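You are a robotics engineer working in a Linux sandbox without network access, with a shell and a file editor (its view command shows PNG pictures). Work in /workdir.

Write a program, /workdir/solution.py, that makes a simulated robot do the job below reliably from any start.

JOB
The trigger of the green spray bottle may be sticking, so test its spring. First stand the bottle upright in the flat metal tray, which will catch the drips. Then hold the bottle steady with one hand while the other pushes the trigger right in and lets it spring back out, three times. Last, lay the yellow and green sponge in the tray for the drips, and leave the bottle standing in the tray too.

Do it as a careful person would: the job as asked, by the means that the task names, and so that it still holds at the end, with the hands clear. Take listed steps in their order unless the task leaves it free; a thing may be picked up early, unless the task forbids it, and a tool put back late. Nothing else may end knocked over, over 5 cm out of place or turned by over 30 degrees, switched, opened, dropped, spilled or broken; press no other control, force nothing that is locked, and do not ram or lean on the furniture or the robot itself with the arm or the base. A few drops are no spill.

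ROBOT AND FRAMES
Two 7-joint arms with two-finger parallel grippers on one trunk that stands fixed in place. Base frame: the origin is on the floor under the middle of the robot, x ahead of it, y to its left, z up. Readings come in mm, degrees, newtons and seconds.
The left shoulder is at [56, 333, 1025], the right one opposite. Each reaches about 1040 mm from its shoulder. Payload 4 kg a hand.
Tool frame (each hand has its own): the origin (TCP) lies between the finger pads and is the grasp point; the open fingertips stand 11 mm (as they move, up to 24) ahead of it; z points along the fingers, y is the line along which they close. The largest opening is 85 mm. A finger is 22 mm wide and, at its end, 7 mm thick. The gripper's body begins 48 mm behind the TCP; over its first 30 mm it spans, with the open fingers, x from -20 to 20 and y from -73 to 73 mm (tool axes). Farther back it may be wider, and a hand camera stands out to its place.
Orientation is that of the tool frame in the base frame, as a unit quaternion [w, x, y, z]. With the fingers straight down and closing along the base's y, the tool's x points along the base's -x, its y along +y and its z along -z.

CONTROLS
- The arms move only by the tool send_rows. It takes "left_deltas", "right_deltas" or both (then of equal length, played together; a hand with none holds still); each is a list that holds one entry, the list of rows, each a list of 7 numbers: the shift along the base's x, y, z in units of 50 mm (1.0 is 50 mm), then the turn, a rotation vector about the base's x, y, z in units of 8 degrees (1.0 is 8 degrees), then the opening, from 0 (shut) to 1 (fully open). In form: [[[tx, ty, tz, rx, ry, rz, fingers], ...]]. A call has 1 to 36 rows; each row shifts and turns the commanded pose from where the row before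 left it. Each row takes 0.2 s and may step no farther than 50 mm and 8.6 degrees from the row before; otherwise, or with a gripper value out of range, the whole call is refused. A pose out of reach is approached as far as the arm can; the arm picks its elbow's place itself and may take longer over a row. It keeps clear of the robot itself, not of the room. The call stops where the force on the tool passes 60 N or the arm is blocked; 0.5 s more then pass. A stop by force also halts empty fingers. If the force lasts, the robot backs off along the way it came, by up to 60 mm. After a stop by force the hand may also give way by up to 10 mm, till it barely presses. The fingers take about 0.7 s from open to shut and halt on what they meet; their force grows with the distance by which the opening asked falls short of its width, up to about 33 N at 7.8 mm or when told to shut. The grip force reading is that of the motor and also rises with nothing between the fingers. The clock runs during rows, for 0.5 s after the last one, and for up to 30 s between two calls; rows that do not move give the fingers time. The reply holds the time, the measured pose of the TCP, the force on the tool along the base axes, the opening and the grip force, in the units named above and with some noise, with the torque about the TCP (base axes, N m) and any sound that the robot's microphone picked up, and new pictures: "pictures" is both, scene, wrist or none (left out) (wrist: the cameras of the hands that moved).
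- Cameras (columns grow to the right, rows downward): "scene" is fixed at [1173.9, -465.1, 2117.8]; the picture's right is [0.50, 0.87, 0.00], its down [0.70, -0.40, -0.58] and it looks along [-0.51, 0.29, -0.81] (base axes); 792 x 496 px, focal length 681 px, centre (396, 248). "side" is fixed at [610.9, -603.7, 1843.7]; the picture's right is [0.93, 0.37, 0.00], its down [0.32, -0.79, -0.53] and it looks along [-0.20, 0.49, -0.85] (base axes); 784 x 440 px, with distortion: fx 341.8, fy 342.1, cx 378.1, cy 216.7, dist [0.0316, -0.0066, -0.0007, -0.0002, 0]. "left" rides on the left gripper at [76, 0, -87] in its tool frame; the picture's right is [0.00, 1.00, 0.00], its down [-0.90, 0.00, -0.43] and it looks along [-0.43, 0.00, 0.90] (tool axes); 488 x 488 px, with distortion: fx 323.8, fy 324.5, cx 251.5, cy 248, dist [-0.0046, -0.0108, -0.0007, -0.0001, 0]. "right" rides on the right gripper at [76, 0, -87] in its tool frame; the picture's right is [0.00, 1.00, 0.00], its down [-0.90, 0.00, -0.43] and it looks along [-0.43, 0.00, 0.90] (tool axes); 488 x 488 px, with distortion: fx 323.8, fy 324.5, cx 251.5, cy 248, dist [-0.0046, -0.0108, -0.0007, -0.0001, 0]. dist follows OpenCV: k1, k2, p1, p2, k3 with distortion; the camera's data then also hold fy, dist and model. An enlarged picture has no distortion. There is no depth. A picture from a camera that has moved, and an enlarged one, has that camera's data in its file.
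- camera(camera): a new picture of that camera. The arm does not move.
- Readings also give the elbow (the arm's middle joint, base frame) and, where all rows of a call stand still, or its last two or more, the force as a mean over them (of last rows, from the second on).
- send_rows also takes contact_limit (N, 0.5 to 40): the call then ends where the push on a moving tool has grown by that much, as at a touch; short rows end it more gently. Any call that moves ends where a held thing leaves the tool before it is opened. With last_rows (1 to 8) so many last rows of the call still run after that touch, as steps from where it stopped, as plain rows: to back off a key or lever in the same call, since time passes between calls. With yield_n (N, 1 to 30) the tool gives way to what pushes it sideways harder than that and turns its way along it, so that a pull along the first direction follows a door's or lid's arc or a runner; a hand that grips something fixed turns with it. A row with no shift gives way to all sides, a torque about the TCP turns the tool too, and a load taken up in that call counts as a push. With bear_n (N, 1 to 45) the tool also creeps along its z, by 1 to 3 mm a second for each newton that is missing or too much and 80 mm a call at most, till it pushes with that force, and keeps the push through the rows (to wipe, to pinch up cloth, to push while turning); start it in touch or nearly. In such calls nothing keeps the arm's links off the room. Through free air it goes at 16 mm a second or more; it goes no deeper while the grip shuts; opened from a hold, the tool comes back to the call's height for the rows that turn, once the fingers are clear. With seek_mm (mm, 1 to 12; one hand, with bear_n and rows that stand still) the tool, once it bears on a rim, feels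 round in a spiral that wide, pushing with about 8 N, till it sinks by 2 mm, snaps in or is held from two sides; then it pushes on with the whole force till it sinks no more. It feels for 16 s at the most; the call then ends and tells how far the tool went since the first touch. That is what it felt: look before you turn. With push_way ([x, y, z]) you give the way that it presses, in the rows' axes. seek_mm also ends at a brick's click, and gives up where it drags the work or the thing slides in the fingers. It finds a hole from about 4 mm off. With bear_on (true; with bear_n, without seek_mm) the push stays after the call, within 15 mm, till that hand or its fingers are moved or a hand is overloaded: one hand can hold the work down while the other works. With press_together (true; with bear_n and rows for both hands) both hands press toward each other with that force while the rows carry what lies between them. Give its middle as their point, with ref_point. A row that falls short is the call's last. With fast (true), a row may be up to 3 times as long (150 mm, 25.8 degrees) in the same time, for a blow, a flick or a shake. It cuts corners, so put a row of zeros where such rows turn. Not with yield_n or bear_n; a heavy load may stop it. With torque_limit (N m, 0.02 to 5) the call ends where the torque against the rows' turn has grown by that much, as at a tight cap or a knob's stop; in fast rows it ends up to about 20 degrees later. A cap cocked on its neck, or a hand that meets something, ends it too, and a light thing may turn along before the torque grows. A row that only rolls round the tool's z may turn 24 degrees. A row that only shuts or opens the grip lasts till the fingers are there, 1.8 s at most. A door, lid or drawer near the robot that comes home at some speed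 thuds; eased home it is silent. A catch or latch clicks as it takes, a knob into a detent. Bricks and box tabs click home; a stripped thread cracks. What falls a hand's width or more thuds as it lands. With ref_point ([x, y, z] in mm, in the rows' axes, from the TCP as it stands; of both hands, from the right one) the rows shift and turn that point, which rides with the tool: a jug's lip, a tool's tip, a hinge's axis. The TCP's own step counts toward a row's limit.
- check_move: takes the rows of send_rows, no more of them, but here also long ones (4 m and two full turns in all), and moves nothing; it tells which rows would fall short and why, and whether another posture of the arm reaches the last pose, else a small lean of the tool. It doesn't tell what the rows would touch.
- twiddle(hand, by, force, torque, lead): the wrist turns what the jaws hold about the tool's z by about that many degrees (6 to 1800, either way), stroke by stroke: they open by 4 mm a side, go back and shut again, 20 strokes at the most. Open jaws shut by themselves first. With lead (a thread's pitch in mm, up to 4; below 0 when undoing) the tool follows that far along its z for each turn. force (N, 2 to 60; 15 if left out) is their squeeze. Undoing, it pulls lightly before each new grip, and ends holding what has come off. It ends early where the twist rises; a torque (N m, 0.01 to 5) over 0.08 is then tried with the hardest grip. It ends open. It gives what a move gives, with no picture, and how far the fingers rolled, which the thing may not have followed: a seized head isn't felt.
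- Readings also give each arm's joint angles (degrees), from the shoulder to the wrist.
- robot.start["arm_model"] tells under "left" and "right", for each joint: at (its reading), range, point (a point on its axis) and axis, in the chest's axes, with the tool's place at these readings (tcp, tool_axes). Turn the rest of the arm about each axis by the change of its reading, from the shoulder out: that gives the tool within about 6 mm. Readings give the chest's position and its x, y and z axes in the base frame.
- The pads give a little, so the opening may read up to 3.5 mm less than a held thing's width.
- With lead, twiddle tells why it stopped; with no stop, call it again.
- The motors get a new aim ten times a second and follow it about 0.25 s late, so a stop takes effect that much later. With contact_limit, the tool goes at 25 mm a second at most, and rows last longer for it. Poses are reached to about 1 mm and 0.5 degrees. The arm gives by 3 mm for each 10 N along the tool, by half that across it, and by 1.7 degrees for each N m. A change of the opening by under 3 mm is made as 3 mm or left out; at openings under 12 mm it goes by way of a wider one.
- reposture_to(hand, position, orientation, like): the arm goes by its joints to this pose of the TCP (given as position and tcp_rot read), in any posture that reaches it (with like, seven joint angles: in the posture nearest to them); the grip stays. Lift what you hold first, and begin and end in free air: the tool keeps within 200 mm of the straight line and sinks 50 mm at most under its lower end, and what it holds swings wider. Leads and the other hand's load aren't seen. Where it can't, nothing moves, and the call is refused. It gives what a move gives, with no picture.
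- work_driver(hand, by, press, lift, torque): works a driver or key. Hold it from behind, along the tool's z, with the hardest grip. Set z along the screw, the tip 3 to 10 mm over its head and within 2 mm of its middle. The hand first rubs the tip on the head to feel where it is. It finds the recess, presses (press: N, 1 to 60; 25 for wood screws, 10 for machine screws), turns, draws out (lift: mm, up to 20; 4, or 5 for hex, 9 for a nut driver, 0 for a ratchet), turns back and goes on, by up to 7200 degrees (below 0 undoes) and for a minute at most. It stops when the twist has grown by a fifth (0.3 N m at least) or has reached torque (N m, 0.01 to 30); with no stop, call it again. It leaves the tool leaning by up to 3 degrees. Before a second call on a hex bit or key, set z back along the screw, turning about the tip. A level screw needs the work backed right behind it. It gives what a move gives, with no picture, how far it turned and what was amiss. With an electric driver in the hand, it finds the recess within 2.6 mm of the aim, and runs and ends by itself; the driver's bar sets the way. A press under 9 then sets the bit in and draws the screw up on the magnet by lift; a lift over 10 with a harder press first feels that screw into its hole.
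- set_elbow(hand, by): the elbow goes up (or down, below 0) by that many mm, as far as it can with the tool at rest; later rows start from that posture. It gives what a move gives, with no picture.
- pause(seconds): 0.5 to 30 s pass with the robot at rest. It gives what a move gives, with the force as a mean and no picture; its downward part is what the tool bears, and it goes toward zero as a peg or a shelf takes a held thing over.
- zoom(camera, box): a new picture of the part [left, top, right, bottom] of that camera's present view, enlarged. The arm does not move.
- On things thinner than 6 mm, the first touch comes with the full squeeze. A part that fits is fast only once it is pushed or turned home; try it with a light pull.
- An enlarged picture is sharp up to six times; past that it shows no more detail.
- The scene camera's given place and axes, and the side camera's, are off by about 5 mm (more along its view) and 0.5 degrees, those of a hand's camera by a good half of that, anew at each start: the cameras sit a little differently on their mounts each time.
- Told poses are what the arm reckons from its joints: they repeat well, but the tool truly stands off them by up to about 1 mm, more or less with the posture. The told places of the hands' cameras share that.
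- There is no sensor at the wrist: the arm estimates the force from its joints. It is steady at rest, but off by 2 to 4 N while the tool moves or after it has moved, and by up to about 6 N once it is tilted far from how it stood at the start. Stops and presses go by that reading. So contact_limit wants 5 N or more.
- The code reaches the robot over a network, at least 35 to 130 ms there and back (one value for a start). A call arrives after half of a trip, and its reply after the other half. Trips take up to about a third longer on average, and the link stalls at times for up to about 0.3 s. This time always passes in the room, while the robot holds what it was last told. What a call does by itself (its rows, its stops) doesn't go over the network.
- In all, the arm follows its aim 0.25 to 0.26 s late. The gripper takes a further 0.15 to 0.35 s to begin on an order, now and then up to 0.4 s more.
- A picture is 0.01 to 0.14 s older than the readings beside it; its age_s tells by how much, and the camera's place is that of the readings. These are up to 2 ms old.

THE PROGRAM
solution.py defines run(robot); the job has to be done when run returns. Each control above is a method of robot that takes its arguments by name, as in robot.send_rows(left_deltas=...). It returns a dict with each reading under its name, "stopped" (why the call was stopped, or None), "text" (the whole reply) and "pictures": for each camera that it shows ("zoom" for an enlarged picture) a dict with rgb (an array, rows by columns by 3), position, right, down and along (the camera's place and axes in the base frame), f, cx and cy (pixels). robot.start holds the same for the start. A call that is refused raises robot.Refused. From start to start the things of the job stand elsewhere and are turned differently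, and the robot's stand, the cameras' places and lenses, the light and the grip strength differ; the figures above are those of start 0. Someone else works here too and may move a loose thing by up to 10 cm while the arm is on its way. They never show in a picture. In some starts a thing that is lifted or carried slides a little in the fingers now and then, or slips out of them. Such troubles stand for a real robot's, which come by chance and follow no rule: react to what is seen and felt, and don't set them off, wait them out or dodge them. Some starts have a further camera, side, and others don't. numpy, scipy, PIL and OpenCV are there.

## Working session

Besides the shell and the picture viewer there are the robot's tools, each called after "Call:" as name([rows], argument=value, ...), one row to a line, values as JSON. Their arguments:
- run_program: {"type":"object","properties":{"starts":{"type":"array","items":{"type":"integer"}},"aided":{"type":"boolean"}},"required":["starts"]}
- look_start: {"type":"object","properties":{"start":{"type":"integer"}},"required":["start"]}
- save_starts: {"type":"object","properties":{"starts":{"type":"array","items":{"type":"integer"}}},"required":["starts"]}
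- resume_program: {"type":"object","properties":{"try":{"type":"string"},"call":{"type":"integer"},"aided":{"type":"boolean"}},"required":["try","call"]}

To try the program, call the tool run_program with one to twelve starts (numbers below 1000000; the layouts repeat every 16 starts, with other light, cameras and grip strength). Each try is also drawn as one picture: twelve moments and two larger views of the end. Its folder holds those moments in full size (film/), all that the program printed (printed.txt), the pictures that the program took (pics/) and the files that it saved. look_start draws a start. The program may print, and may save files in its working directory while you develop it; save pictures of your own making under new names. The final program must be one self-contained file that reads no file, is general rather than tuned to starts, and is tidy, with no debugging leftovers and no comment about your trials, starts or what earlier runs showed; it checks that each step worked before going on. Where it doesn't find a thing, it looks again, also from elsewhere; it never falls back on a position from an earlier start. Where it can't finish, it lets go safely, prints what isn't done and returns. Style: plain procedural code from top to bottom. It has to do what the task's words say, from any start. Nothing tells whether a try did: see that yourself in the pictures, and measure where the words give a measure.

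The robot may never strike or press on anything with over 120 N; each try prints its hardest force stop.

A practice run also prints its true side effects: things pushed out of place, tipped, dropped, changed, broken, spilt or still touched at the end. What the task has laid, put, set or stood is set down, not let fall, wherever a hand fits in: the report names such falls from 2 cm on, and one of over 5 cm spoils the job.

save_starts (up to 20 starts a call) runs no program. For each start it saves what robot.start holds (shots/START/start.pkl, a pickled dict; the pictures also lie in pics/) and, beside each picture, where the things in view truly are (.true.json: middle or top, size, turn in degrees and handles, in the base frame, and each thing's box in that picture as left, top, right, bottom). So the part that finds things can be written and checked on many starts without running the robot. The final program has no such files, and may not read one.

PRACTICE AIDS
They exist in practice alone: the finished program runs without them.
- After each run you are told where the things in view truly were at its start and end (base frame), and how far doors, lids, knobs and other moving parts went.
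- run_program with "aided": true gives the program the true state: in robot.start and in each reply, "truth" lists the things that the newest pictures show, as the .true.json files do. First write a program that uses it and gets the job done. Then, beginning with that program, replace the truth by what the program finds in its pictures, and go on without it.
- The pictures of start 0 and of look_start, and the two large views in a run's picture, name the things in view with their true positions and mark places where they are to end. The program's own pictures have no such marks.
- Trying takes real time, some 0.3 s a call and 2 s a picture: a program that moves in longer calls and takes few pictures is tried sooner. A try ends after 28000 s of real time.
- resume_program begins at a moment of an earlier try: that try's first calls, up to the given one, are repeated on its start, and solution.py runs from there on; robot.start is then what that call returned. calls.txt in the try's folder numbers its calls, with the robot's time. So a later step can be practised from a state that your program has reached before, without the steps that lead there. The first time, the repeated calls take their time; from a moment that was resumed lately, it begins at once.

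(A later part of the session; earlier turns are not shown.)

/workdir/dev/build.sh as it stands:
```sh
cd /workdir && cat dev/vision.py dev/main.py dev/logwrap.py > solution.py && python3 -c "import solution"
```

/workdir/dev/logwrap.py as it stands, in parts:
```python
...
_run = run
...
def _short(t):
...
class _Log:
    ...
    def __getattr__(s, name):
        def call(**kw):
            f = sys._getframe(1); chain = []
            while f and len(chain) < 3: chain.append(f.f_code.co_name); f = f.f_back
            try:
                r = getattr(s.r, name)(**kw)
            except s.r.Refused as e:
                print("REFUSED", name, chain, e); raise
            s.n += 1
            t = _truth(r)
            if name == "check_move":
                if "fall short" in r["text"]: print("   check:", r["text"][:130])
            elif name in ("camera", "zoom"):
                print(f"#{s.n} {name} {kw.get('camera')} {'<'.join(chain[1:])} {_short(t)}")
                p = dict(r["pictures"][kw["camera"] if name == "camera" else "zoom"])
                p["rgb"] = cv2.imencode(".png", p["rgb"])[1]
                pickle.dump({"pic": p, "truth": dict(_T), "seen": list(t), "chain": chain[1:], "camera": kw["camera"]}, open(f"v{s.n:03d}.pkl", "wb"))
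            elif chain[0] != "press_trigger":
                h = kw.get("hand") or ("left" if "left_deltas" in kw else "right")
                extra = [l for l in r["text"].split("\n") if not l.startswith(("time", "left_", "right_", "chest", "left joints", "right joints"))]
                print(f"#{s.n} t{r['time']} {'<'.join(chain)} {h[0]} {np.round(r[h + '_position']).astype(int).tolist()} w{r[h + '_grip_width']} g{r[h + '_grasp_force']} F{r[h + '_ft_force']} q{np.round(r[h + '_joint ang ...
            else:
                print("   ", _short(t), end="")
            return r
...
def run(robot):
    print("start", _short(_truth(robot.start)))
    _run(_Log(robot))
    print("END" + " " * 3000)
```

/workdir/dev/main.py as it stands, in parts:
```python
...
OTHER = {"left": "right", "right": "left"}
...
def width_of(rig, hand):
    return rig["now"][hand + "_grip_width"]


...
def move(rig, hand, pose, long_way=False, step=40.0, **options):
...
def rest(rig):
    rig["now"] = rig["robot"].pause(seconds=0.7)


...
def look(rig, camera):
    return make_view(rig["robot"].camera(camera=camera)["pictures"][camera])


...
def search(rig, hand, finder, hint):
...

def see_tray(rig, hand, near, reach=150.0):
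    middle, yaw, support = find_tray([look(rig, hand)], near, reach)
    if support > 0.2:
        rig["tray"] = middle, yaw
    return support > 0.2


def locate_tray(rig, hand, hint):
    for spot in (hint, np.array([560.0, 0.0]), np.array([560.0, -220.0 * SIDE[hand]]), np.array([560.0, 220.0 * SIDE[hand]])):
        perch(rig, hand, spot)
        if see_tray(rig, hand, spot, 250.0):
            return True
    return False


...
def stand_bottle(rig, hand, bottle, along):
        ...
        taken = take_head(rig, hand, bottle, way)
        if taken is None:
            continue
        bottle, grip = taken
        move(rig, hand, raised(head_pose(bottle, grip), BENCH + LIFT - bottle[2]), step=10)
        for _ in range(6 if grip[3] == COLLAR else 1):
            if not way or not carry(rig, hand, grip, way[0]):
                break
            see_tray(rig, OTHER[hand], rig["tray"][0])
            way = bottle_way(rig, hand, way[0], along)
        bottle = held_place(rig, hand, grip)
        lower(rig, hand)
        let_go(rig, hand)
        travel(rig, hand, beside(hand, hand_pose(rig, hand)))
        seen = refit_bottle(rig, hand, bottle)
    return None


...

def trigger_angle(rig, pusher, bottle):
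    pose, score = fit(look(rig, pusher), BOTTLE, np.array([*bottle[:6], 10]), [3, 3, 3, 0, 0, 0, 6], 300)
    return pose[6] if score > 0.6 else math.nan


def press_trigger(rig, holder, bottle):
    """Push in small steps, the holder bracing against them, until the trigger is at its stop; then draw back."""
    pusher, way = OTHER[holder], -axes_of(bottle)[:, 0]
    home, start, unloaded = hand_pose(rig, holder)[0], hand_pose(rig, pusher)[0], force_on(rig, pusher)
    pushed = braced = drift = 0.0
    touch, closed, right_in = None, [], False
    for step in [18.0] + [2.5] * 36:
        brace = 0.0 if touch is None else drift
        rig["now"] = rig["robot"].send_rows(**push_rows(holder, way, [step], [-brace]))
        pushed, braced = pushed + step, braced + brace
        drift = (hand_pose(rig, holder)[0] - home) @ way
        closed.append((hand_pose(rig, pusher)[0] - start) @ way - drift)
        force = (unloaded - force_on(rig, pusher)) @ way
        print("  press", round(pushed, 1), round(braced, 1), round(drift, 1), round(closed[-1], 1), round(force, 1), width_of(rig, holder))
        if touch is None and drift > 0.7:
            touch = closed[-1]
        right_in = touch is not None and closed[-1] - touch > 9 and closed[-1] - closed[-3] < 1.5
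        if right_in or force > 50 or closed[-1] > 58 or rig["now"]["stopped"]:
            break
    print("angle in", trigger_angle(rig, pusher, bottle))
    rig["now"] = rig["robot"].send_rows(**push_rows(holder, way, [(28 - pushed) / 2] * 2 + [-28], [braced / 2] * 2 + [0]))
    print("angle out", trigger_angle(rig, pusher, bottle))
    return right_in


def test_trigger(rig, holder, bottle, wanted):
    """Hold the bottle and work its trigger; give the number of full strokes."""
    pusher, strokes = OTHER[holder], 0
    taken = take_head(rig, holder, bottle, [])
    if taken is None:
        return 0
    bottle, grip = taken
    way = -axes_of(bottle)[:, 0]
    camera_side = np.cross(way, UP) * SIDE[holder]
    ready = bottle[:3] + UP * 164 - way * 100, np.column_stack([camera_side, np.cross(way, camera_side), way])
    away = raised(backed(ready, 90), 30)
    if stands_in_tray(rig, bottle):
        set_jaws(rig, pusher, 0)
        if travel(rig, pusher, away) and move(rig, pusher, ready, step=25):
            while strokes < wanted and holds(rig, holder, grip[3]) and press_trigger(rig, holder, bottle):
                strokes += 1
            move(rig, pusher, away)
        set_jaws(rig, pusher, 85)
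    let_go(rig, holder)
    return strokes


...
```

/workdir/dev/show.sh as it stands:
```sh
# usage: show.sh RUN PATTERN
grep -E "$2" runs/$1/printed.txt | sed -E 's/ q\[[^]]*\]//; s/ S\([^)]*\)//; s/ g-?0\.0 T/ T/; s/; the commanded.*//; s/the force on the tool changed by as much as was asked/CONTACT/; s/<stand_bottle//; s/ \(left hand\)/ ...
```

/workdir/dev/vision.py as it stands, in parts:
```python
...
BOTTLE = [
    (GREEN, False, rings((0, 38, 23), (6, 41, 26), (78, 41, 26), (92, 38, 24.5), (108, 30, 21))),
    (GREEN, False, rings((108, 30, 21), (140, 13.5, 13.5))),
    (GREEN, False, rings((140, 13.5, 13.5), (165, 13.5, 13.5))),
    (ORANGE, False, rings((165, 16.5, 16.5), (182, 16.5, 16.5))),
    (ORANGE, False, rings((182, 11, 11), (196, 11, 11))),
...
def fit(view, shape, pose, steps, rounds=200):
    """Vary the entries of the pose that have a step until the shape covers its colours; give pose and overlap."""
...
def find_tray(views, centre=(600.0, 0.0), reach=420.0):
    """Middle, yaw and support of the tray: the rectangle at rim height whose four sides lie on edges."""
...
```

View /workdir/tmp/a.png

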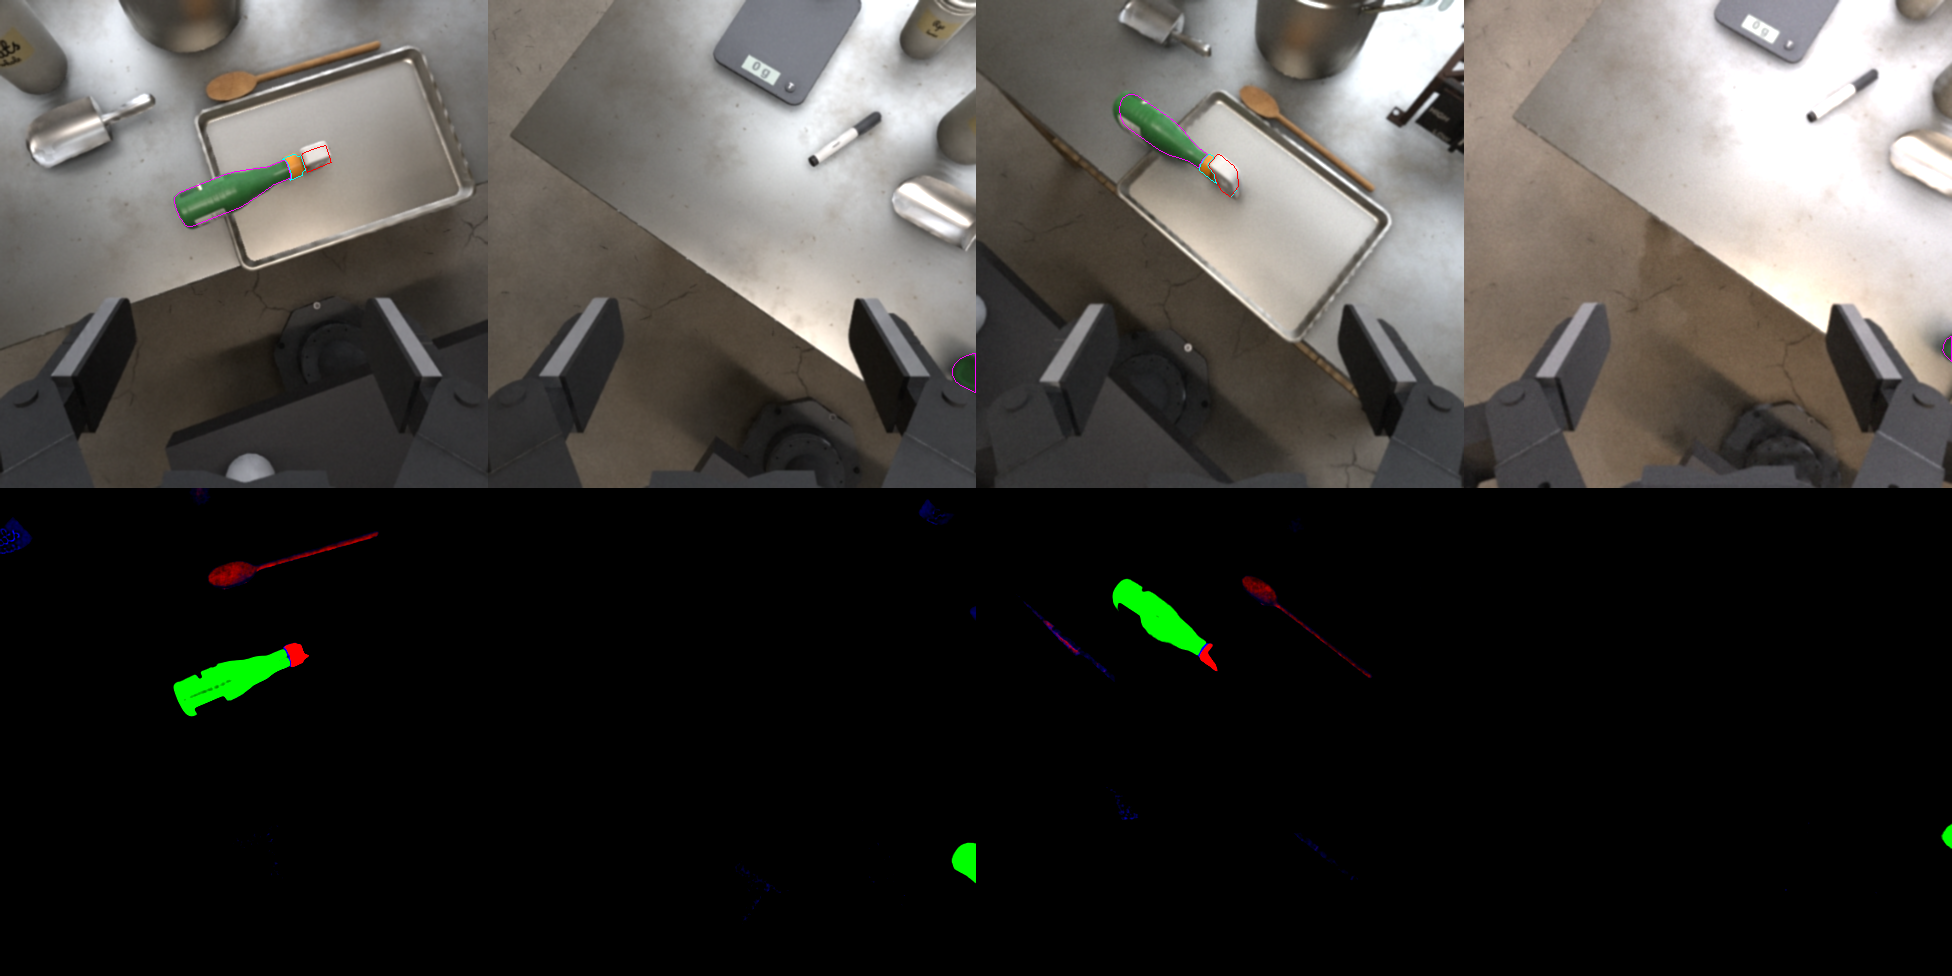

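```bash
cd /workdir && sed -n 34,50p runs/009_start0/calls.txt | cut -c1-150; sed -n 34,48p runs/009_start13/calls.txt | cut -c1-150; python3 - <<'E'
s=open('dev/logwrap.py').read()
s=s.replace('''    _run(_Log(robot))
''','''    log = _Log(robot)
    if "scene" not in robot.start.get("pictures", {}):
        log.start = dict(robot.start, pictures={"scene": robot.camera(camera="scene")["pictures"]["scene"]})
    _run(log)
''')
open('dev/logwrap.py','w').write(s)
E
sh dev/build.sh
```

```text
34 51.7 s reposture_to
35 51.8 s camera
36 54.5 s reposture_to
37 54.5 s camera
38 57.9 s reposture_to
39 58.0 s camera
40 58.3 s camera
41 58.5 s check_move
42 58.5 s check_move
43 58.6 s check_move
44 58.6 s check_move
45 58.7 s check_move
46 62.8 s send_rows
47 62.9 s camera
48 63.4 s check_move
49 65.1 s send_rows
50 67.8 s reposture_to
34 48.8 s reposture_to
35 48.8 s camera
36 51.6 s reposture_to
37 51.6 s camera
38 55.1 s reposture_to
39 55.2 s camera
40 55.5 s camera
41 55.8 s check_move
42 55.8 s check_move
43 55.8 s check_move
44 55.9 s check_move
45 55.9 s check_move
46 59.5 s send_rows
47 59.5 s camera
48 60.1 s check_move
```

Call:
resume_program(try="009_start0", call=35, aided=true)

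```text
start 0: the program ran to its end; ended at 258 s after 215 calls; force stops 0; side effects: drying tray was pushed out of place; picture: runs/013_start0/film.png
truly, at the start (base frame, mm): small spray bottle middle [579.0, 465.0, 972.0], turned -4.0 degrees; drying tray middle [544.0, 80.0, 869.0], turned -90.0 degrees; small spray bottle trigger middle [548.0, 467.0, 1040.0], turned to -0.0 degrees (shut 0.0, open 20.0); sponge middle [556.0, -467.0, 876.0]; wooden spoon middle [709.0, 30.0, 868.0], turned 88.0 degrees
truly, at the end (base frame, mm): small spray bottle middle [546.0, 99.0, 976.0], turned 95.0 degrees; drying tray middle [548.0, 22.0, 869.0], turned -91.0 degrees; small spray bottle trigger middle [549.0, 69.0, 1044.0], turned to -0.0 degrees (shut 0.0, open 20.0); sponge middle [540.0, -52.0, 880.0]
truly, parts that move: small spray bottle trigger turns from 0 (shut) to 20 (open) degrees: -0 at the start, -0 to 20 on the way, -0 at the end; kitchen scale tare button slides from 0 (shut) to 2 (open) mm: -0 at the start, -0 to -0 on the way, -0 at the end; bench burner knob turns from 0 (shut) to 160 (open) degrees: 0 at the start, 0 to 0 on the way, 0 at the end; bench burner spark button slides from 0 (shut) to 6 (open) mm: -0 at the start, -0 to -0 on the way, -0 at the end; dial turns from 0 (shut) to 355 (open) degrees: 0 at the start, 0 to 0 on the way, 0 at the end
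```

Call:
resume_program(try="009_start13", call=35, aided=true)

```text
start 13: the program ran to its end; ended at 282 s after 259 calls; force stops 0; side effects: none; picture: runs/014_start13/film.png
truly, at the start (base frame, mm): small spray bottle middle [643.0, 424.0, 972.0], turned -170.0 degrees; drying tray middle [584.0, 56.0, 869.0], turned -88.0 degrees; small spray bottle trigger middle [674.0, 430.0, 1040.0], turned to -0.0 degrees (shut 0.0, open 20.0); sponge middle [800.0, -346.0, 876.0]
truly, at the end (base frame, mm): small spray bottle middle [542.0, 101.0, 976.0], turned 90.0 degrees; drying tray middle [575.0, 29.0, 869.0], turned -87.0 degrees; small spray bottle trigger middle [542.0, 70.0, 1044.0], turned to -0.0 degrees (shut 0.0, open 20.0); sponge middle [542.0, -52.0, 880.0]
truly, parts that move: small spray bottle trigger turns from 0 (shut) to 20 (open) degrees: -0 at the start, -0 to 20 on the way, -0 at the end; kitchen scale tare button slides from 0 (shut) to 2 (open) mm: -0 at the start, -0 to -0 on the way, -0 at the end; bench burner knob turns from 0 (shut) to 160 (open) degrees: 0 at the start, 0 to 0 on the way, 0 at the end; bench burner spark button slides from 0 (shut) to 6 (open) mm: -0 at the start, -0 to -0 on the way, -0 at the end; dial turns from 0 (shut) to 355 (open) degrees: 0 at the start, 0 to 0 on the way, 0 at the end
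```

```bash
cd /workdir && for r in 013_start0 014_start13; do sh dev/show.sh $r "." | head -75 | cut -c1-150; echo; done
```

```text
start B(527,162,856 -14 t88) T(548,22 -91)
    find_bottle (array([518.4, 282.8, 901.1, 272.4,  93.8,   8.9,   0. ]), 0.8196552695332577)
#1 t55.1 swing_to<perch<search l [383, 296, 1260] w85.1 g0.1 F[0.1, 0.1, 0.2] B(527,162,856 -14 t88) T(548,22 -91) 
#2 camera left search<locate B(527,162,856 -14 t88) T(548,22 -91)
    find_bottle (array([539.6, 269.2, 896.2, 271.5,  84.5,  15.9,   0. ]), 0.9142855453530321)
    find_tray (array([548. ,  14.3]), np.float64(88.0), 0.25487738847732544)
#3 t58.1 swing_to<perch<locate_tray r [364, -116, 1260] w85.1 g0.0 F[0.0, 0.4, 1.7] B(527,162,856 -14 t88) T(548,22 -91) 
#4 camera right see_tray<locate_tray B(527,162,856 -14 t88) T(548,22 -91)
    find_tray (array([545.6,  19.4]), np.float64(88.0), 0.3320114016532898)
#5 camera right see_tray<locate_tray B(527,162,856 -14 t88) T(548,22 -91)
    find_tray (array([545.6,  19.4]), np.float64(88.0), 0.32951441407203674)
   check: left hand would fall short: row 12, 13 (row 12: joint 4, 7 at its end (1 is at the shoulder); short by 10.0 mm and 4.0 degrees; no
   check: left hand would fall short: row 13, 14 (row 13: joint 4 at its end (1 is at the shoulder); short by 9.0 mm and 4.0 degrees; no cle
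#25 t60.8 set_jaws<right_bottle l [384, 297, 1260] w54.4 g0.1 F[0.0, 0.2, -0.1] B(527,162,856 -14 t88) T(548,22 -91) 
#26 t64.1 move<right_bottle l [545, 96, 1182] w54.4 g0.0 F[-0.7, 0.2, 1.0] B(527,162,856 -14 t88) T(548,22 -91) 
#27 t65.3 move<right_bottle l [545, 97, 1072] w54.4 g0.0 F[0.5, -0.1, 1.3] B(527,162,856 -14 t88) T(548,22 -91) 
#28 camera left right_bottle B(527,162,856 -14 t88) T(548,22 -91)
    fit (array([527.5, 274.6, 908.6, 274.3,  87.6,   5.6,   0. ]), 0.904821029080778)
#29 t66.4 move<right_bottle l [539, 101, 1005] w54.4 g0.0 F[-0.8, -1.1, 1.8] B(527,162,856 -14 t88) T(548,22 -91) 
#30 t70.2 move<right_bottle l [541, 102, 924] w54.1 g0.1 F[0.9, 0.5, 2.5] B(527,162,856 -14 t88) T(548,22 -91) 
#31 t71.5 set_jaws<right_bottle l [542, 101, 926] w32.3 g32.2 F[0.3, -1.1, 1.6] B(529,164,857 -28 t88) T(548,22 -91) 
#32 t72.7 move<right_bottle l [547, 111, 945] w32.3 g32.3 F[-0.8, 1.4, -4.4] B(538,175,849 -71 t78) T(548,22 -91) 
#33 t73.8 move<right_bottle l [554, 125, 967] w32.3 g33.0 F[0.8, 0.7, -5.7] B(542,182,840 -70 t66) T(548,22 -91) 
#34 t75.0 move<right_bottle l [558, 142, 985] w32.3 g33.4 F[0.3, 0.2, -4.1] B(546,193,840 -70 t59) T(548,22 -91) 
#35 t75.9 move<right_bottle l [558, 158, 1001] w32.3 g32.5 F[0.3, 1.0, -5.1] B(545,203,843 -69 t51) T(548,22 -91) 
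#36 t77.0 move<right_bottle l [560, 180, 1016] w32.3 g32.5 F[0.6, 0.6, -5.9] B(548,219,847 -66 t44) T(548,22 -91) 
#37 t78.0 move<right_bottle l [555, 199, 1028] w32.3 g32.6 F[0.5, 0.9, -4.7] B(543,229,848 -64 t34) T(548,22 -91) 
#38 t78.9 move<right_bottle l [552, 220, 1035] w32.3 g32.9 F[-0.3, 1.7, -5.2] B(541,243,852 -62 t27) T(548,22 -91) 
#39 t80.1 move<right_bottle l [543, 243, 1043] w32.3 g32.7 F[0.5, 0.2, -5.8] B(536,258,858 -59 t19) T(548,22 -91) 
#40 t81.1 move<right_bottle l [534, 264, 1044] w32.3 g33.0 F[0.6, -0.8, -5.9] B(529,271,862 -57 t12) T(548,22 -91) 
#41 t82.1 move<right_bottle l [521, 284, 1046] w32.3 g32.6 F[0.3, -0.1, -5.4] B(520,285,868 -54 t5) T(548,22 -91) 
#42 t83.0 move<right_bottle l [508, 304, 1042] w32.3 g32.8 F[-0.8, 1.3, -5.5] B(512,299,867 -51 t3) T(548,22 -91) 
#43 t84.0 move<right_bottle l [492, 320, 1036] w32.3 g33.3 F[0.0, 0.7, -5.6] B(500,308,859 -48 t10) T(548,22 -91) 
#44 t85.1 move<right_bottle l [492, 318, 1062] w32.3 g32.7 F[-0.2, 0.7, -5.6] B(500,307,884 -48 t10) T(548,22 -91) 
#45 t86.0 move<right_bottle l [492, 320, 1061] w32.3 g32.4 F[0.8, -0.1, -5.5] B(500,308,884 -48 t10) T(548,22 -91) 
#46 t88.1 move<lower<right_bottle l [492, 320, 1036] w32.3 g32.9 F[0.7, -0.9, -4.7] B(500,308,858 -48 t10) T(548,22 -91) stopped in row 8: CONTACT
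#47 t89.2 set_jaws<right_bottle l [492, 320, 1036] w54.1 g0.0 F[-0.5, -0.4, -0.1] B(522,286,856 -49 t6) T(548,22 -91) 
#48 t90.8 move<right_bottle l [430, 400, 1040] w54.1 g0.1 F[-0.1, 1.0, 0.0] B(512,293,860 -49 t0) T(548,22 -91) 
#49 t92.1 set_jaws<right_bottle l [431, 399, 1040] w84.8 g0.0 F[-0.1, 0.8, -1.4] B(511,292,860 -49 t0) T(548,22 -91) 
#51 t93.5 move<rise<perch l [431, 399, 1190] w84.8 g0.1 F[-0.6, 0.5, -1.6] B(512,293,860 -49 t0) T(548,22 -91) 
#52 t101.0 swing_to<perch<search l [386, 318, 1260] w84.8 g0.0 F[-0.4, 0.8, -0.2] B(512,293,860 -49 t0) T(548,22 -91) 
#53 camera left search B(512,293,860 -49 t0) T(548,22 -91)
    find_bottle (array([515.2, 294.4, 860. , 310.2,   0. ,   0. ,   0. ]), 0.8430010284080321)
#54 camera right see_tray<locate_tray B(512,293,860 -49 t0) T(548,22 -91)
    find_tray (array([545.6,  19.4]), np.float64(88.0), 0.36735063791275024)
#62 t104.6 move<take_head l [470, 256, 1127] w84.8 g0.1 F[-0.3, -0.2, 1.0] B(512,293,860 -49 t0) T(548,22 -91) 
#63 camera left refit_bottle<take_head B(512,293,860 -49 t0) T(548,22 -91)
    fit (array([515.7, 292.5, 860. , 310.2,   0. ,   0. ,   0. ]), 0.8956529403042548)
#64 t105.7 move<take_head l [515, 293, 1118] w84.8 g0.1 F[-0.3, 0.6, 1.0] B(512,293,860 -49 t0) T(548,22 -91) 
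#65 t109.1 move<take_head l [515, 292, 1046] w84.8 g0.1 F[0.8, 0.8, 0.0] B(512,293,860 -49 t0) T(548,22 -91) 
#66 camera left refit_bottle<take_head B(512,293,860 -49 t0) T(548,22 -91)
    fit (array([515.3, 292.7, 860. , 310.7,   0. ,   0. ,   0. ]), 0.9142320353335435)
#67 t110.8 set_jaws<take_head l [515, 292, 1046] w32.6 g33.3 F[-0.2, 0.6, 1.2] B(512,293,860 -49 t0) T(548,22 -91) 
#68 t112.3 move<do_job l [516, 292, 1087] w32.6 g32.7 F[-0.3, 0.3, -5.1] B(513,294,901 -49 t1) T(548,22 -91) 
#70 t113.6 rest<carry r [364, -115, 1260] w85.1 g0.0 F[0.5, 0.2, -0.4] B(513,294,900 -49 t1) T(548,22 -91) 
#71 t115.0 move<carry l [532, 281, 1087] w32.6 g32.9 F[0.1, 1.3, -5.2] B(528,282,900 -25 t1) T(548,22 -91) 
#72 t116.3 move<carry l [549, 270, 1087] w32.6 g33.1 F[0.5, -0.6, -4.9] B(546,269,901 -2 t0) T(548,22 -91) 
#73 camera right see_tray B(546,269,901 -2 t0) T(548,22 -91)
    find_tray (array([545.7,  21.9]), np.float64(88.0), 0.36077579855918884)
#75 t117.8 rest<carry r [364, -115, 1260] w85.1 g0.0 F[0.4, 0.2, -0.3] B(546,269,901 -2 t0) T(548,22 -91) 
#76 t119.5 move<carry l [548, 242, 1087] w32.6 g33.1 F[0.7, 0.7, -4.9] B(545,241,901 -2 t0) T(548,22 -91) 
#77 t121.1 move<carry l [547, 216, 1088] w32.6 g33.3 F[0.5, 1.3, -5.0] B(544,215,901 -1 t1) T(548,22 -91) 
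#78 t122.9 move<carry l [546, 189, 1087] w32.6 g33.0 F[0.3, 0.5, -5.2] B(543,188,900 -1 t1) T(548,22 -91) 
#79 t124.5 move<carry l [545, 161, 1087] w32.6 g32.9 F[0.5, 0.4, -5.9] B(542,160,901 -2 t1) T(548,22 -91) 
#80 t126.1 move<carry l [544, 135, 1088] w32.6 g33.0 F[-0.3, 0.3, -4.9] B(542,134,901 -1 t1) T(548,22 -91) 
#81 t127.8 move<carry l [543, 106, 1087] w32.6 g32.7 F[0.2, 0.4, -5.9] B(540,106,900 -1 t1) T(548,22 -91) 
#82 camera right see_tray B(540,106,900 -1 t1) T(548,22 -91)
    find_tray (array([545.6,  19.4]), np.float64(88.0), 0.3191372752189636)
#84 t129.3 rest<carry r [364, -116, 1260] w85.1 g0.0 F[0.4, 0.1, -0.4] B(540,106,900 -1 t1) T(548,22 -91) 
#85 t130.5 move<carry l [543, 106, 1087] w32.6 g32.5 F[0.3, 0.0, -3.9] B(540,106,901 -23 t0) T(548,22 -91) 
#86 t131.6 move<carry l [544, 106, 1086] w32.6 g32.6 F[0.7, 0.6, -4.3] B(541,109,896 -41 t1) T(548,22 -91) 
#87 t132.8 move<carry l [542, 105, 1088] w32.6 g33.0 F[0.1, 0.3, -5.1] B(540,108,897 -63 t0) T(548,22 -91) 
#88 t134.1 move<carry l [544, 105, 1086] w32.6 g32.1 F[0.6, -0.1, -5.4] B(543,107,896 -85 t1) T(548,22 -91) 
#89 camera right see_tray B(543,107,895 -85 t1) T(548,22 -91)
    find_tray (array([545.6,  21.9]), np.float64(90.0), 0.3137464225292206)

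start B(561,171,856 -18 t88) T(575,29 -87)
    find_bottle (array([536.4, 303.3, 900.9, 265.5,  91.1,  15.1,   0. ]), 0.8004480887595848)
#1 t52.1 swing_to<perch<search l [385, 312, 1260] w85.3 g0.0 F[0.9, 0.2, -0.2] B(561,171,856 -18 t88) T(575,29 -87) 
#2 camera left search<locate B(561,171,856 -18 t88) T(575,29 -87)
    find_bottle (array([581.4, 272.1, 895.3, 264.5,  85.7,  18.7,   0. ]), 0.8746792639820907)
    find_tray (array([569.8,  38. ]), np.float64(94.0), 0.24342995882034302)
#3 t54.4 swing_to<perch<locate_tray r [387, -94, 1260] w85.3 g0.0 F[-0.2, 2.2, 2.0] B(561,171,856 -18 t88) T(575,29 -87) 
#4 camera right see_tray<locate_tray B(561,171,856 -18 t88) T(575,29 -87)
    find_tray (array([575.1,  28.2]), np.float64(92.0), 0.3706151843070984)
#5 t55.5 swing_to<perch<locate_tray r [390, -100, 1260] w85.3 g0.1 F[0.4, 3.1, 1.5] B(561,171,856 -18 t88) T(575,29 -87) 
#6 camera right see_tray<locate_tray B(561,171,856 -18 t88) T(575,29 -87)
    find_tray (array([577.6,  28.3]), np.float64(92.0), 0.35361337661743164)
   check: left hand would fall short: row 14 (row 14: joint 4, 7 at its end (1 is at the shoulder); short by 32.0 mm and 15.0 degrees; no cl
   check: left hand would fall short: row 13 (row 13: joint 4 at its end (1 is at the shoulder); short by 29.0 mm and 14.0 degrees; no clear
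#26 t57.7 set_jaws<right_bottle l [385, 312, 1260] w54.1 g0.0 F[1.0, -0.6, 0.1] B(561,171,856 -18 t88) T(575,29 -87) 
#27 t61.5 move<right_bottle l [565, 100, 1178] w54.1 g0.1 F[1.3, 0.6, 0.7] B(561,171,856 -18 t88) T(575,29 -87) 
#28 t62.7 move<right_bottle l [564, 100, 1068] w54.1 g0.0 F[-0.1, 0.5, 0.8] B(561,171,856 -18 t88) T(575,29 -87) 
#29 camera left right_bottle B(561,171,856 -18 t88) T(575,29 -87)
    fit (array([568.8, 281.9, 904.4, 268.4,  83.6,   5.1,   0. ]), 0.8564571407800472)
#30 t63.8 move<right_bottle l [565, 108, 1012] w54.1 g0.1 F[0.6, 0.4, -0.5] B(561,171,856 -18 t88) T(575,29 -87) 
#31 t67.5 move<right_bottle l [563, 110, 934] w54.1 g0.1 F[-0.2, -1.5, -0.4] B(561,171,856 -18 t88) T(575,29 -87) 
#32 t68.9 set_jaws<right_bottle l [563, 110, 934] w32.5 g29.2 F[0.6, -1.3, -0.3] B(559,170,855 -16 t88) T(575,29 -87) 
#33 t70.1 move<right_bottle l [574, 120, 952] w32.5 g29.1 F[0.5, 1.9, -3.5] B(567,180,848 -48 t81) T(575,29 -87) 
#34 t71.4 move<right_bottle l [582, 131, 974] w32.5 g28.6 F[1.7, -0.1, -4.5] B(575,187,840 -62 t69) T(575,29 -87) 
#35 t72.6 move<right_bottle l [589, 148, 990] w32.5 g28.9 F[1.7, 0.1, -6.2] B(580,197,840 -64 t62) T(575,29 -87) 
#36 t73.7 move<right_bottle l [592, 165, 1005] w32.5 g29.0 F[1.6, -1.0, -4.0] B(582,207,842 -64 t55) T(575,29 -87) 
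#37 t74.9 move<right_bottle l [595, 185, 1019] w32.5 g28.8 F[2.1, -0.7, -3.5] B(585,221,846 -62 t48) T(575,29 -87) 
#38 t75.8 move<right_bottle l [594, 206, 1029] w32.5 g28.8 F[0.1, -0.2, -4.5] B(584,233,848 -61 t41) T(575,29 -87) 
#39 t76.9 move<right_bottle l [591, 227, 1038] w32.5 g29.0 F[1.0, -0.8, -3.2] B(582,247,852 -58 t34) T(575,29 -87) 
#40 t77.8 move<right_bottle l [584, 248, 1044] w32.5 g28.4 F[1.5, -2.7, -3.5] B(578,260,855 -55 t27) T(575,29 -87) 
#41 t78.8 move<right_bottle l [576, 269, 1048] w32.5 g28.7 F[2.5, -3.1, -1.7] B(573,274,859 -53 t20) T(575,29 -87) 
#42 t79.7 move<right_bottle l [564, 289, 1047] w32.5 g28.9 F[2.6, -3.4, -1.7] B(566,288,862 -50 t13) T(575,29 -87) 
#43 t80.6 move<right_bottle l [551, 308, 1045] w32.5 g28.5 F[1.5, -3.3, -1.8] B(557,300,866 -47 t6) T(575,29 -87) 
#44 t81.6 move<right_bottle l [536, 323, 1040] w32.5 g29.2 F[1.1, -3.8, -1.5] B(546,311,868 -43 t1) T(575,29 -87) 
#45 t82.7 move<right_bottle l [536, 323, 1065] w32.5 g28.8 F[0.7, -6.5, -3.7] B(547,310,892 -43 t1) T(575,29 -87) 
#46 t83.5 move<right_bottle l [535, 324, 1066] w32.5 g29.1 F[-0.1, -5.0, -3.6] B(546,311,893 -43 t1) T(575,29 -87) 
#47 t85.9 move<lower<right_bottle l [535, 323, 1032] w32.5 g29.0 F[1.4, -3.5, -1.2] B(546,310,860 -43 t1) T(575,29 -87) stopped in row 9: CONTACT
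#48 t87.2 set_jaws<right_bottle l [535, 323, 1033] w54.1 g0.0 F[0.9, -3.3, 2.9] B(548,310,860 -43 t0) T(575,29 -87) 
#49 t88.8 move<right_bottle l [473, 401, 1044] w54.1 g0.0 F[0.5, -3.9, 2.9] B(548,309,860 -43 t0) T(575,29 -87) 
#50 t90.1 set_jaws<right_bottle l [473, 401, 1044] w85.3 g0.0 F[0.4, -3.0, 3.3] B(548,309,860 -43 t0) T(575,29 -87) 
#52 t91.6 move<rise<perch l [473, 401, 1190] w85.3 g0.1 F[1.1, -4.6, 1.8] B(548,309,860 -43 t0) T(575,29 -87) 
#53 t98.7 swing_to<perch<search l [386, 321, 1260] w85.3 g0.0 F[0.7, -1.1, 0.0] B(548,309,860 -43 t0) T(575,29 -87) 
#54 camera left search B(548,309,860 -43 t0) T(575,29 -87)
    find_bottle (array([542.7, 307.5, 860. , 317.6,   0. ,   0. ,   0. ]), 0.765788153563568)
#55 camera right see_tray<locate_tray B(548,309,860 -43 t0) T(575,29 -87)
    find_tray (array([575.1,  28.2]), np.float64(92.0), 0.3749482035636902)
#63 t102.0 move<take_head l [502, 263, 1127] w85.3 g0.1 F[-0.1, -1.1, -0.6] B(548,309,860 -43 t0) T(575,29 -87) 
#64 camera left refit_bottle<take_head B(548,309,860 -43 t0) T(575,29 -87)
    fit (array([544.9, 308.6, 860. , 316.4,   0. ,   0. ,   0. ]), 0.8602843715537015)
#65 t103.0 move<take_head l [546, 309, 1117] w85.3 g0.0 F[0.5, 1.0, -0.2] B(548,309,860 -43 t0) T(575,29 -87) 
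#66 t106.4 move<take_head l [544, 308, 1047] w85.3 g0.2 F[1.1, 1.1, -0.1] B(548,309,860 -43 t0) T(575,29 -87) 
#67 camera left refit_bottle<take_head B(548,309,860 -43 t0) T(575,29 -87)
    fit (array([546., 311., 860., 316.,   0.,   0.,   0.]), 0.8521390958254671)
#68 t108.0 set_jaws<take_head l [544, 308, 1047] w32.8 g29.4 F[1.6, 1.2, 0.1] B(547,308,860 -43 t1) T(575,29 -87) 
#69 t109.6 move<do_job l [546, 308, 1086] w23.9 g28.6 F[1.1, -0.3, -5.7] B(547,308,875 -43 t1) T(575,29 -87) 
#71 t110.9 rest<carry r [390, -100, 1260] w85.3 g0.1 F[0.7, 2.2, 1.8] B(547,308,875 -43 t1) T(575,29 -87) 
#72 t112.1 rest<carry r [390, -100, 1260] w85.3 g0.0 F[0.5, 2.4, 1.7] B(547,308,875 -43 t1) T(575,29 -87) 
#73 t113.5 move<lower l [545, 309, 1078] w23.9 g28.9 F[-1.3, -0.1, -6.7] B(546,308,860 -43 t1) T(575,29 -87) stopped in row 4: CONTACT
#74 t115.1 set_jaws<let_go l [545, 309, 1077] w85.3 g0.0 F[-0.2, 0.4, -1.3] B(545,309,860 -43 t0) T(575,29 -87) 
#75 t116.4 move<let_go l [545, 308, 1157] w85.3 g0.1 F[0.8, -0.7, -3.4] B(545,309,860 -43 t0) T(575,29 -87) 
#77 t117.4 move<travel l [504, 265, 1158] w85.3 g0.1 F[1.5, 1.2, -0.4] B(545,309,860 -43 t0) T(575,29 -87) 
#78 camera left refit_bottle B(545,309,860 -43 t0) T(575,29 -87)
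    fit (array([541.8, 309.4, 860. , -43.6,   0. ,   0. ,   0. ]), 0.8485662928839905)
#79 camera right see_tray<locate_tray B(545,309,860 -43 t0) T(575,29 -87)
    find_tray (array([575. ,  30.7]), np.float64(92.0), 0.3518005311489105)
#87 t119.0 move<take_head l [500, 266, 1127] w85.3 g0.1 F[0.7, -0.8, 0.6] B(545,309,860 -43 t0) T(575,29 -87) 
#88 camera left refit_bottle<take_head B(545,309,860 -43 t0) T(575,29 -87)
    fit (array([542.5, 309.6, 860. , -44.1,   0. ,   0. ,   0. ]), 0.8530246409408101)
#89 t120.1 move<take_head l [542, 310, 1117] w85.3 g0.0 F[0.5, 1.2, 0.1] B(545,309,860 -43 t0) T(575,29 -87) 
#90 t123.4 move<take_head l [542, 310, 1046] w85.3 g0.1 F[0.7, -0.3, 0.1] B(545,309,860 -43 t0) T(575,29 -87) 
#91 camera left refit_bottle<take_head B(545,309,860 -43 t0) T(575,29 -87)
    fit (array([543.6, 310.4, 860. , -44. ,   0. ,   0. ,   0. ]), 0.8571586593426138)
#92 t125.6 set_jaws<take_head l [542, 310, 1046] w32.8 g29.2 F[1.3, 0.1, 0.4] B(545,309,860 -43 t0) T(575,29 -87) 
#93 t127.1 move<do_job l [542, 310, 1088] w23.9 g21.3 F[1.7, 0.0, -1.4] B(547,311,860 -44 t2) T(575,29 -87) 
#95 t128.4 rest<carry r [390, -100, 1260] w85.3 g0.1 F[0.0, 2.4, 2.1] B(547,310,860 -44 t2) T(575,29 -87) 
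```

View /workdir/runs/013_start0/film.png

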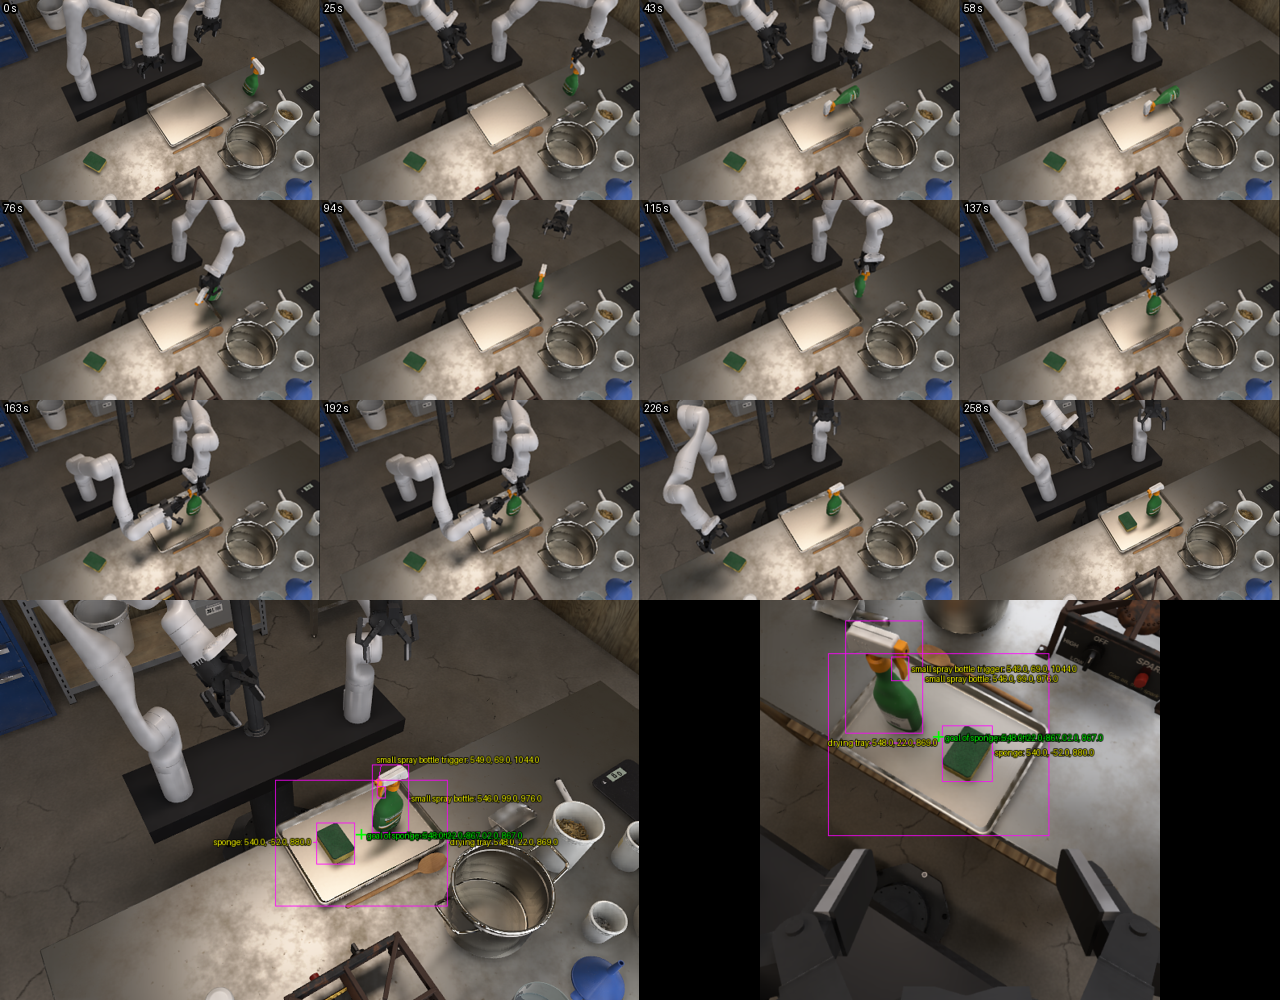

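```bash
cd /workdir && python3 - <<'E'
s=open('dev/main.py').read()
def rep(a,b,n=1):
    global s
    assert s.count(a)==n,(a,s.count(a))
    s=s.replace(a,b)
rep('''def see_tray(rig, hand, near, reach=150.0):
    middle, yaw, support = find_tray([look(rig, hand)], near, reach)
''','''def see_tray(rig, view, near, reach=150.0):
    middle, yaw, support = find_tray([view], near, reach)
''')
rep('see_tray(rig, hand, spot, 250.0)','see_tray(rig, look(rig, hand), spot, 250.0)')
rep('''            see_tray(rig, OTHER[hand], rig["tray"][0])
''','''            see_tray(rig, look(rig, OTHER[hand]), rig["tray"][0])
''')
rep('''        see_tray(rig, OTHER[hand], rig["tray"][0])
''','''        see_tray(rig, view, rig["tray"][0])
''')
rep('''        print("  press", round(pushed, 1), round(braced, 1), round(drift, 1), round(closed[-1], 1), round(force, 1), width_of(rig, holder))
''','')
rep('''    print("angle in", trigger_angle(rig, pusher, bottle))
''','''    seen_out = trigger_out(rig, pusher, bottle)
''')
rep('''    print("angle out", trigger_angle(rig, pusher, bottle))
    return right_in
''','''    return right_in and not seen_out


def springs_back(rig, pusher, bottle):
    for _ in range(3):
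        if trigger_out(rig, pusher, bottle):
            return True
        rest(rig)
    return False
''')
rep('''def trigger_angle(rig, pusher, bottle):
    pose, score = fit(look(rig, pusher), BOTTLE, np.array([*bottle[:6], 10]), [3, 3, 3, 0, 0, 0, 6], 300)
    return pose[6] if score > 0.6 else math.nan
''','''def trigger_out(rig, pusher, bottle):
    pose, score = fit(look(rig, pusher), BOTTLE, np.array([*bottle[:6], 10]), [3, 3, 3, 0, 0, 0, 6], 300)
    return score > 0.6 and pose[6] < 10
''')
rep('''                strokes += 1
            move(rig, pusher, away)''','''                strokes += 1
                print("Trigger pushed right in: it", "sprang back." if springs_back(rig, pusher, bottle) else "wasn't seen to spring back.")
            move(rig, pusher, away)''')
open('dev/main.py','w').write(s)

s=open('dev/logwrap.py').read()
rep('''                print("   ", _short(t), end="")''','''                print(f"  press g{t['small spray bottle trigger']['now'] if 'small spray bottle trigger' in t else '?'} F {np.linalg.norm(r['right_ft_force']):.1f} L {r['left_position'][1]} R {r['right_position'][1]} w {r['left_grip_width']} {r['stopped'] or ''}")''')
open('dev/logwrap.py','w').write(s)
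E
cat > dev/digest.py <<'E'
import sys,re,glob
import numpy as np
for d in sorted(sum((glob.glob(f'/workdir/runs/{a}_start*') for a in sys.argv[1:]),[]),key=lambda d:(d.split('/')[-1][:3],int(d.split('start')[-1]))):
    L=open(d+'/printed.txt').read().split('\n')
    g=[float(m.group(1)) for l in L for m in [re.match(r'  press g(-?\d+\.\d)',l)] if m]
    peaks=[];cur=0
    for v in g:
        if v>1: cur=max(cur,v)
        elif cur: peaks.append(cur);cur=0
    fmax=max([float(m.group(1)) for l in L for m in [re.match(r'  press \S+ F (\S+)',l)] if m],default=0)
    ang=[int(float(re.findall(r'-?\d+\.\d*',L[i+1].split(']')[0])[-1])) for i,l in enumerate(L) if 'trigger_out' in l]
    ev=[];last={};heldB=False;heldS=False
    for l in L:
        n=l.split()[0] if l.startswith('#') else ''
        if 'set_jaws<take_head' in l or 'set_jaws<right_b' in l: heldB=True
        if 'set_jaws<take_sponge' in l: heldS=True
        for k,pat in (('B',r'B\((-?\d+),(-?\d+),(-?\d+) (-?\d+) t(\d+)'),('T',r'T\((-?\d+),(-?\d+)'),('S',r'S\((-?\d+),(-?\d+),(-?\d+)')):
            m=re.search(pat,l)
            if not m: continue
            v=np.array([int(x) for x in m.groups()])
            if k in last:
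                dd=np.linalg.norm(v[:2]-last[k][:2])
                busy=(heldB and k=='B') or (k=='S' and heldS)
                if dd>(6 if k=='T' else 12) and not busy: ev.append(f'{n}{k}MOVED{dd:.0f}')
                if k=='B' and last[k][2]-v[2]>4 and 'lower' not in l: ev.append(f'{n}slide{last[k][2]-v[2]}')
                if k=='S' and last[k][2]-v[2]>4 and 'move<carry_sponge' not in l: ev.append(f'{n}Sslide{last[k][2]-v[2]}')
                if k=='B' and v[4]>5>=last[k][4]: ev.append(f'{n}tilt{v[4]}')
            last[k]=v
        if 'set_jaws<let_go' in l: heldB=heldS=False
        if 'move<stand_bottle' in l and re.search(' w2[0-9]',l): ev.append(n+'liftslip')
        if 'stopped' in l and 'as much as was asked' not in l: ev.append(n+'STOP:'+l.split('stopped')[1][9:50])
        if 'as much as was asked' in l and re.search('move<take_',l): ev.append(n+'TAKECONTACT')
        if 'REFUSED' in l or 'Traceback' in l: ev.append(l[:120])
    print(d.split('/')[-1],'pk',peaks,'F',fmax,'ang',ang,'grasps',sum('set_jaws<take_head' in l for l in L),sum('set_jaws<take_sponge' in l for l in L),' '.join(ev),'|',' '.join(l.strip() for l in L if re.match('Not done|The job|Trigger.*wasn',l)))
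E
sh dev/build.sh
```

```text
(no output)
```

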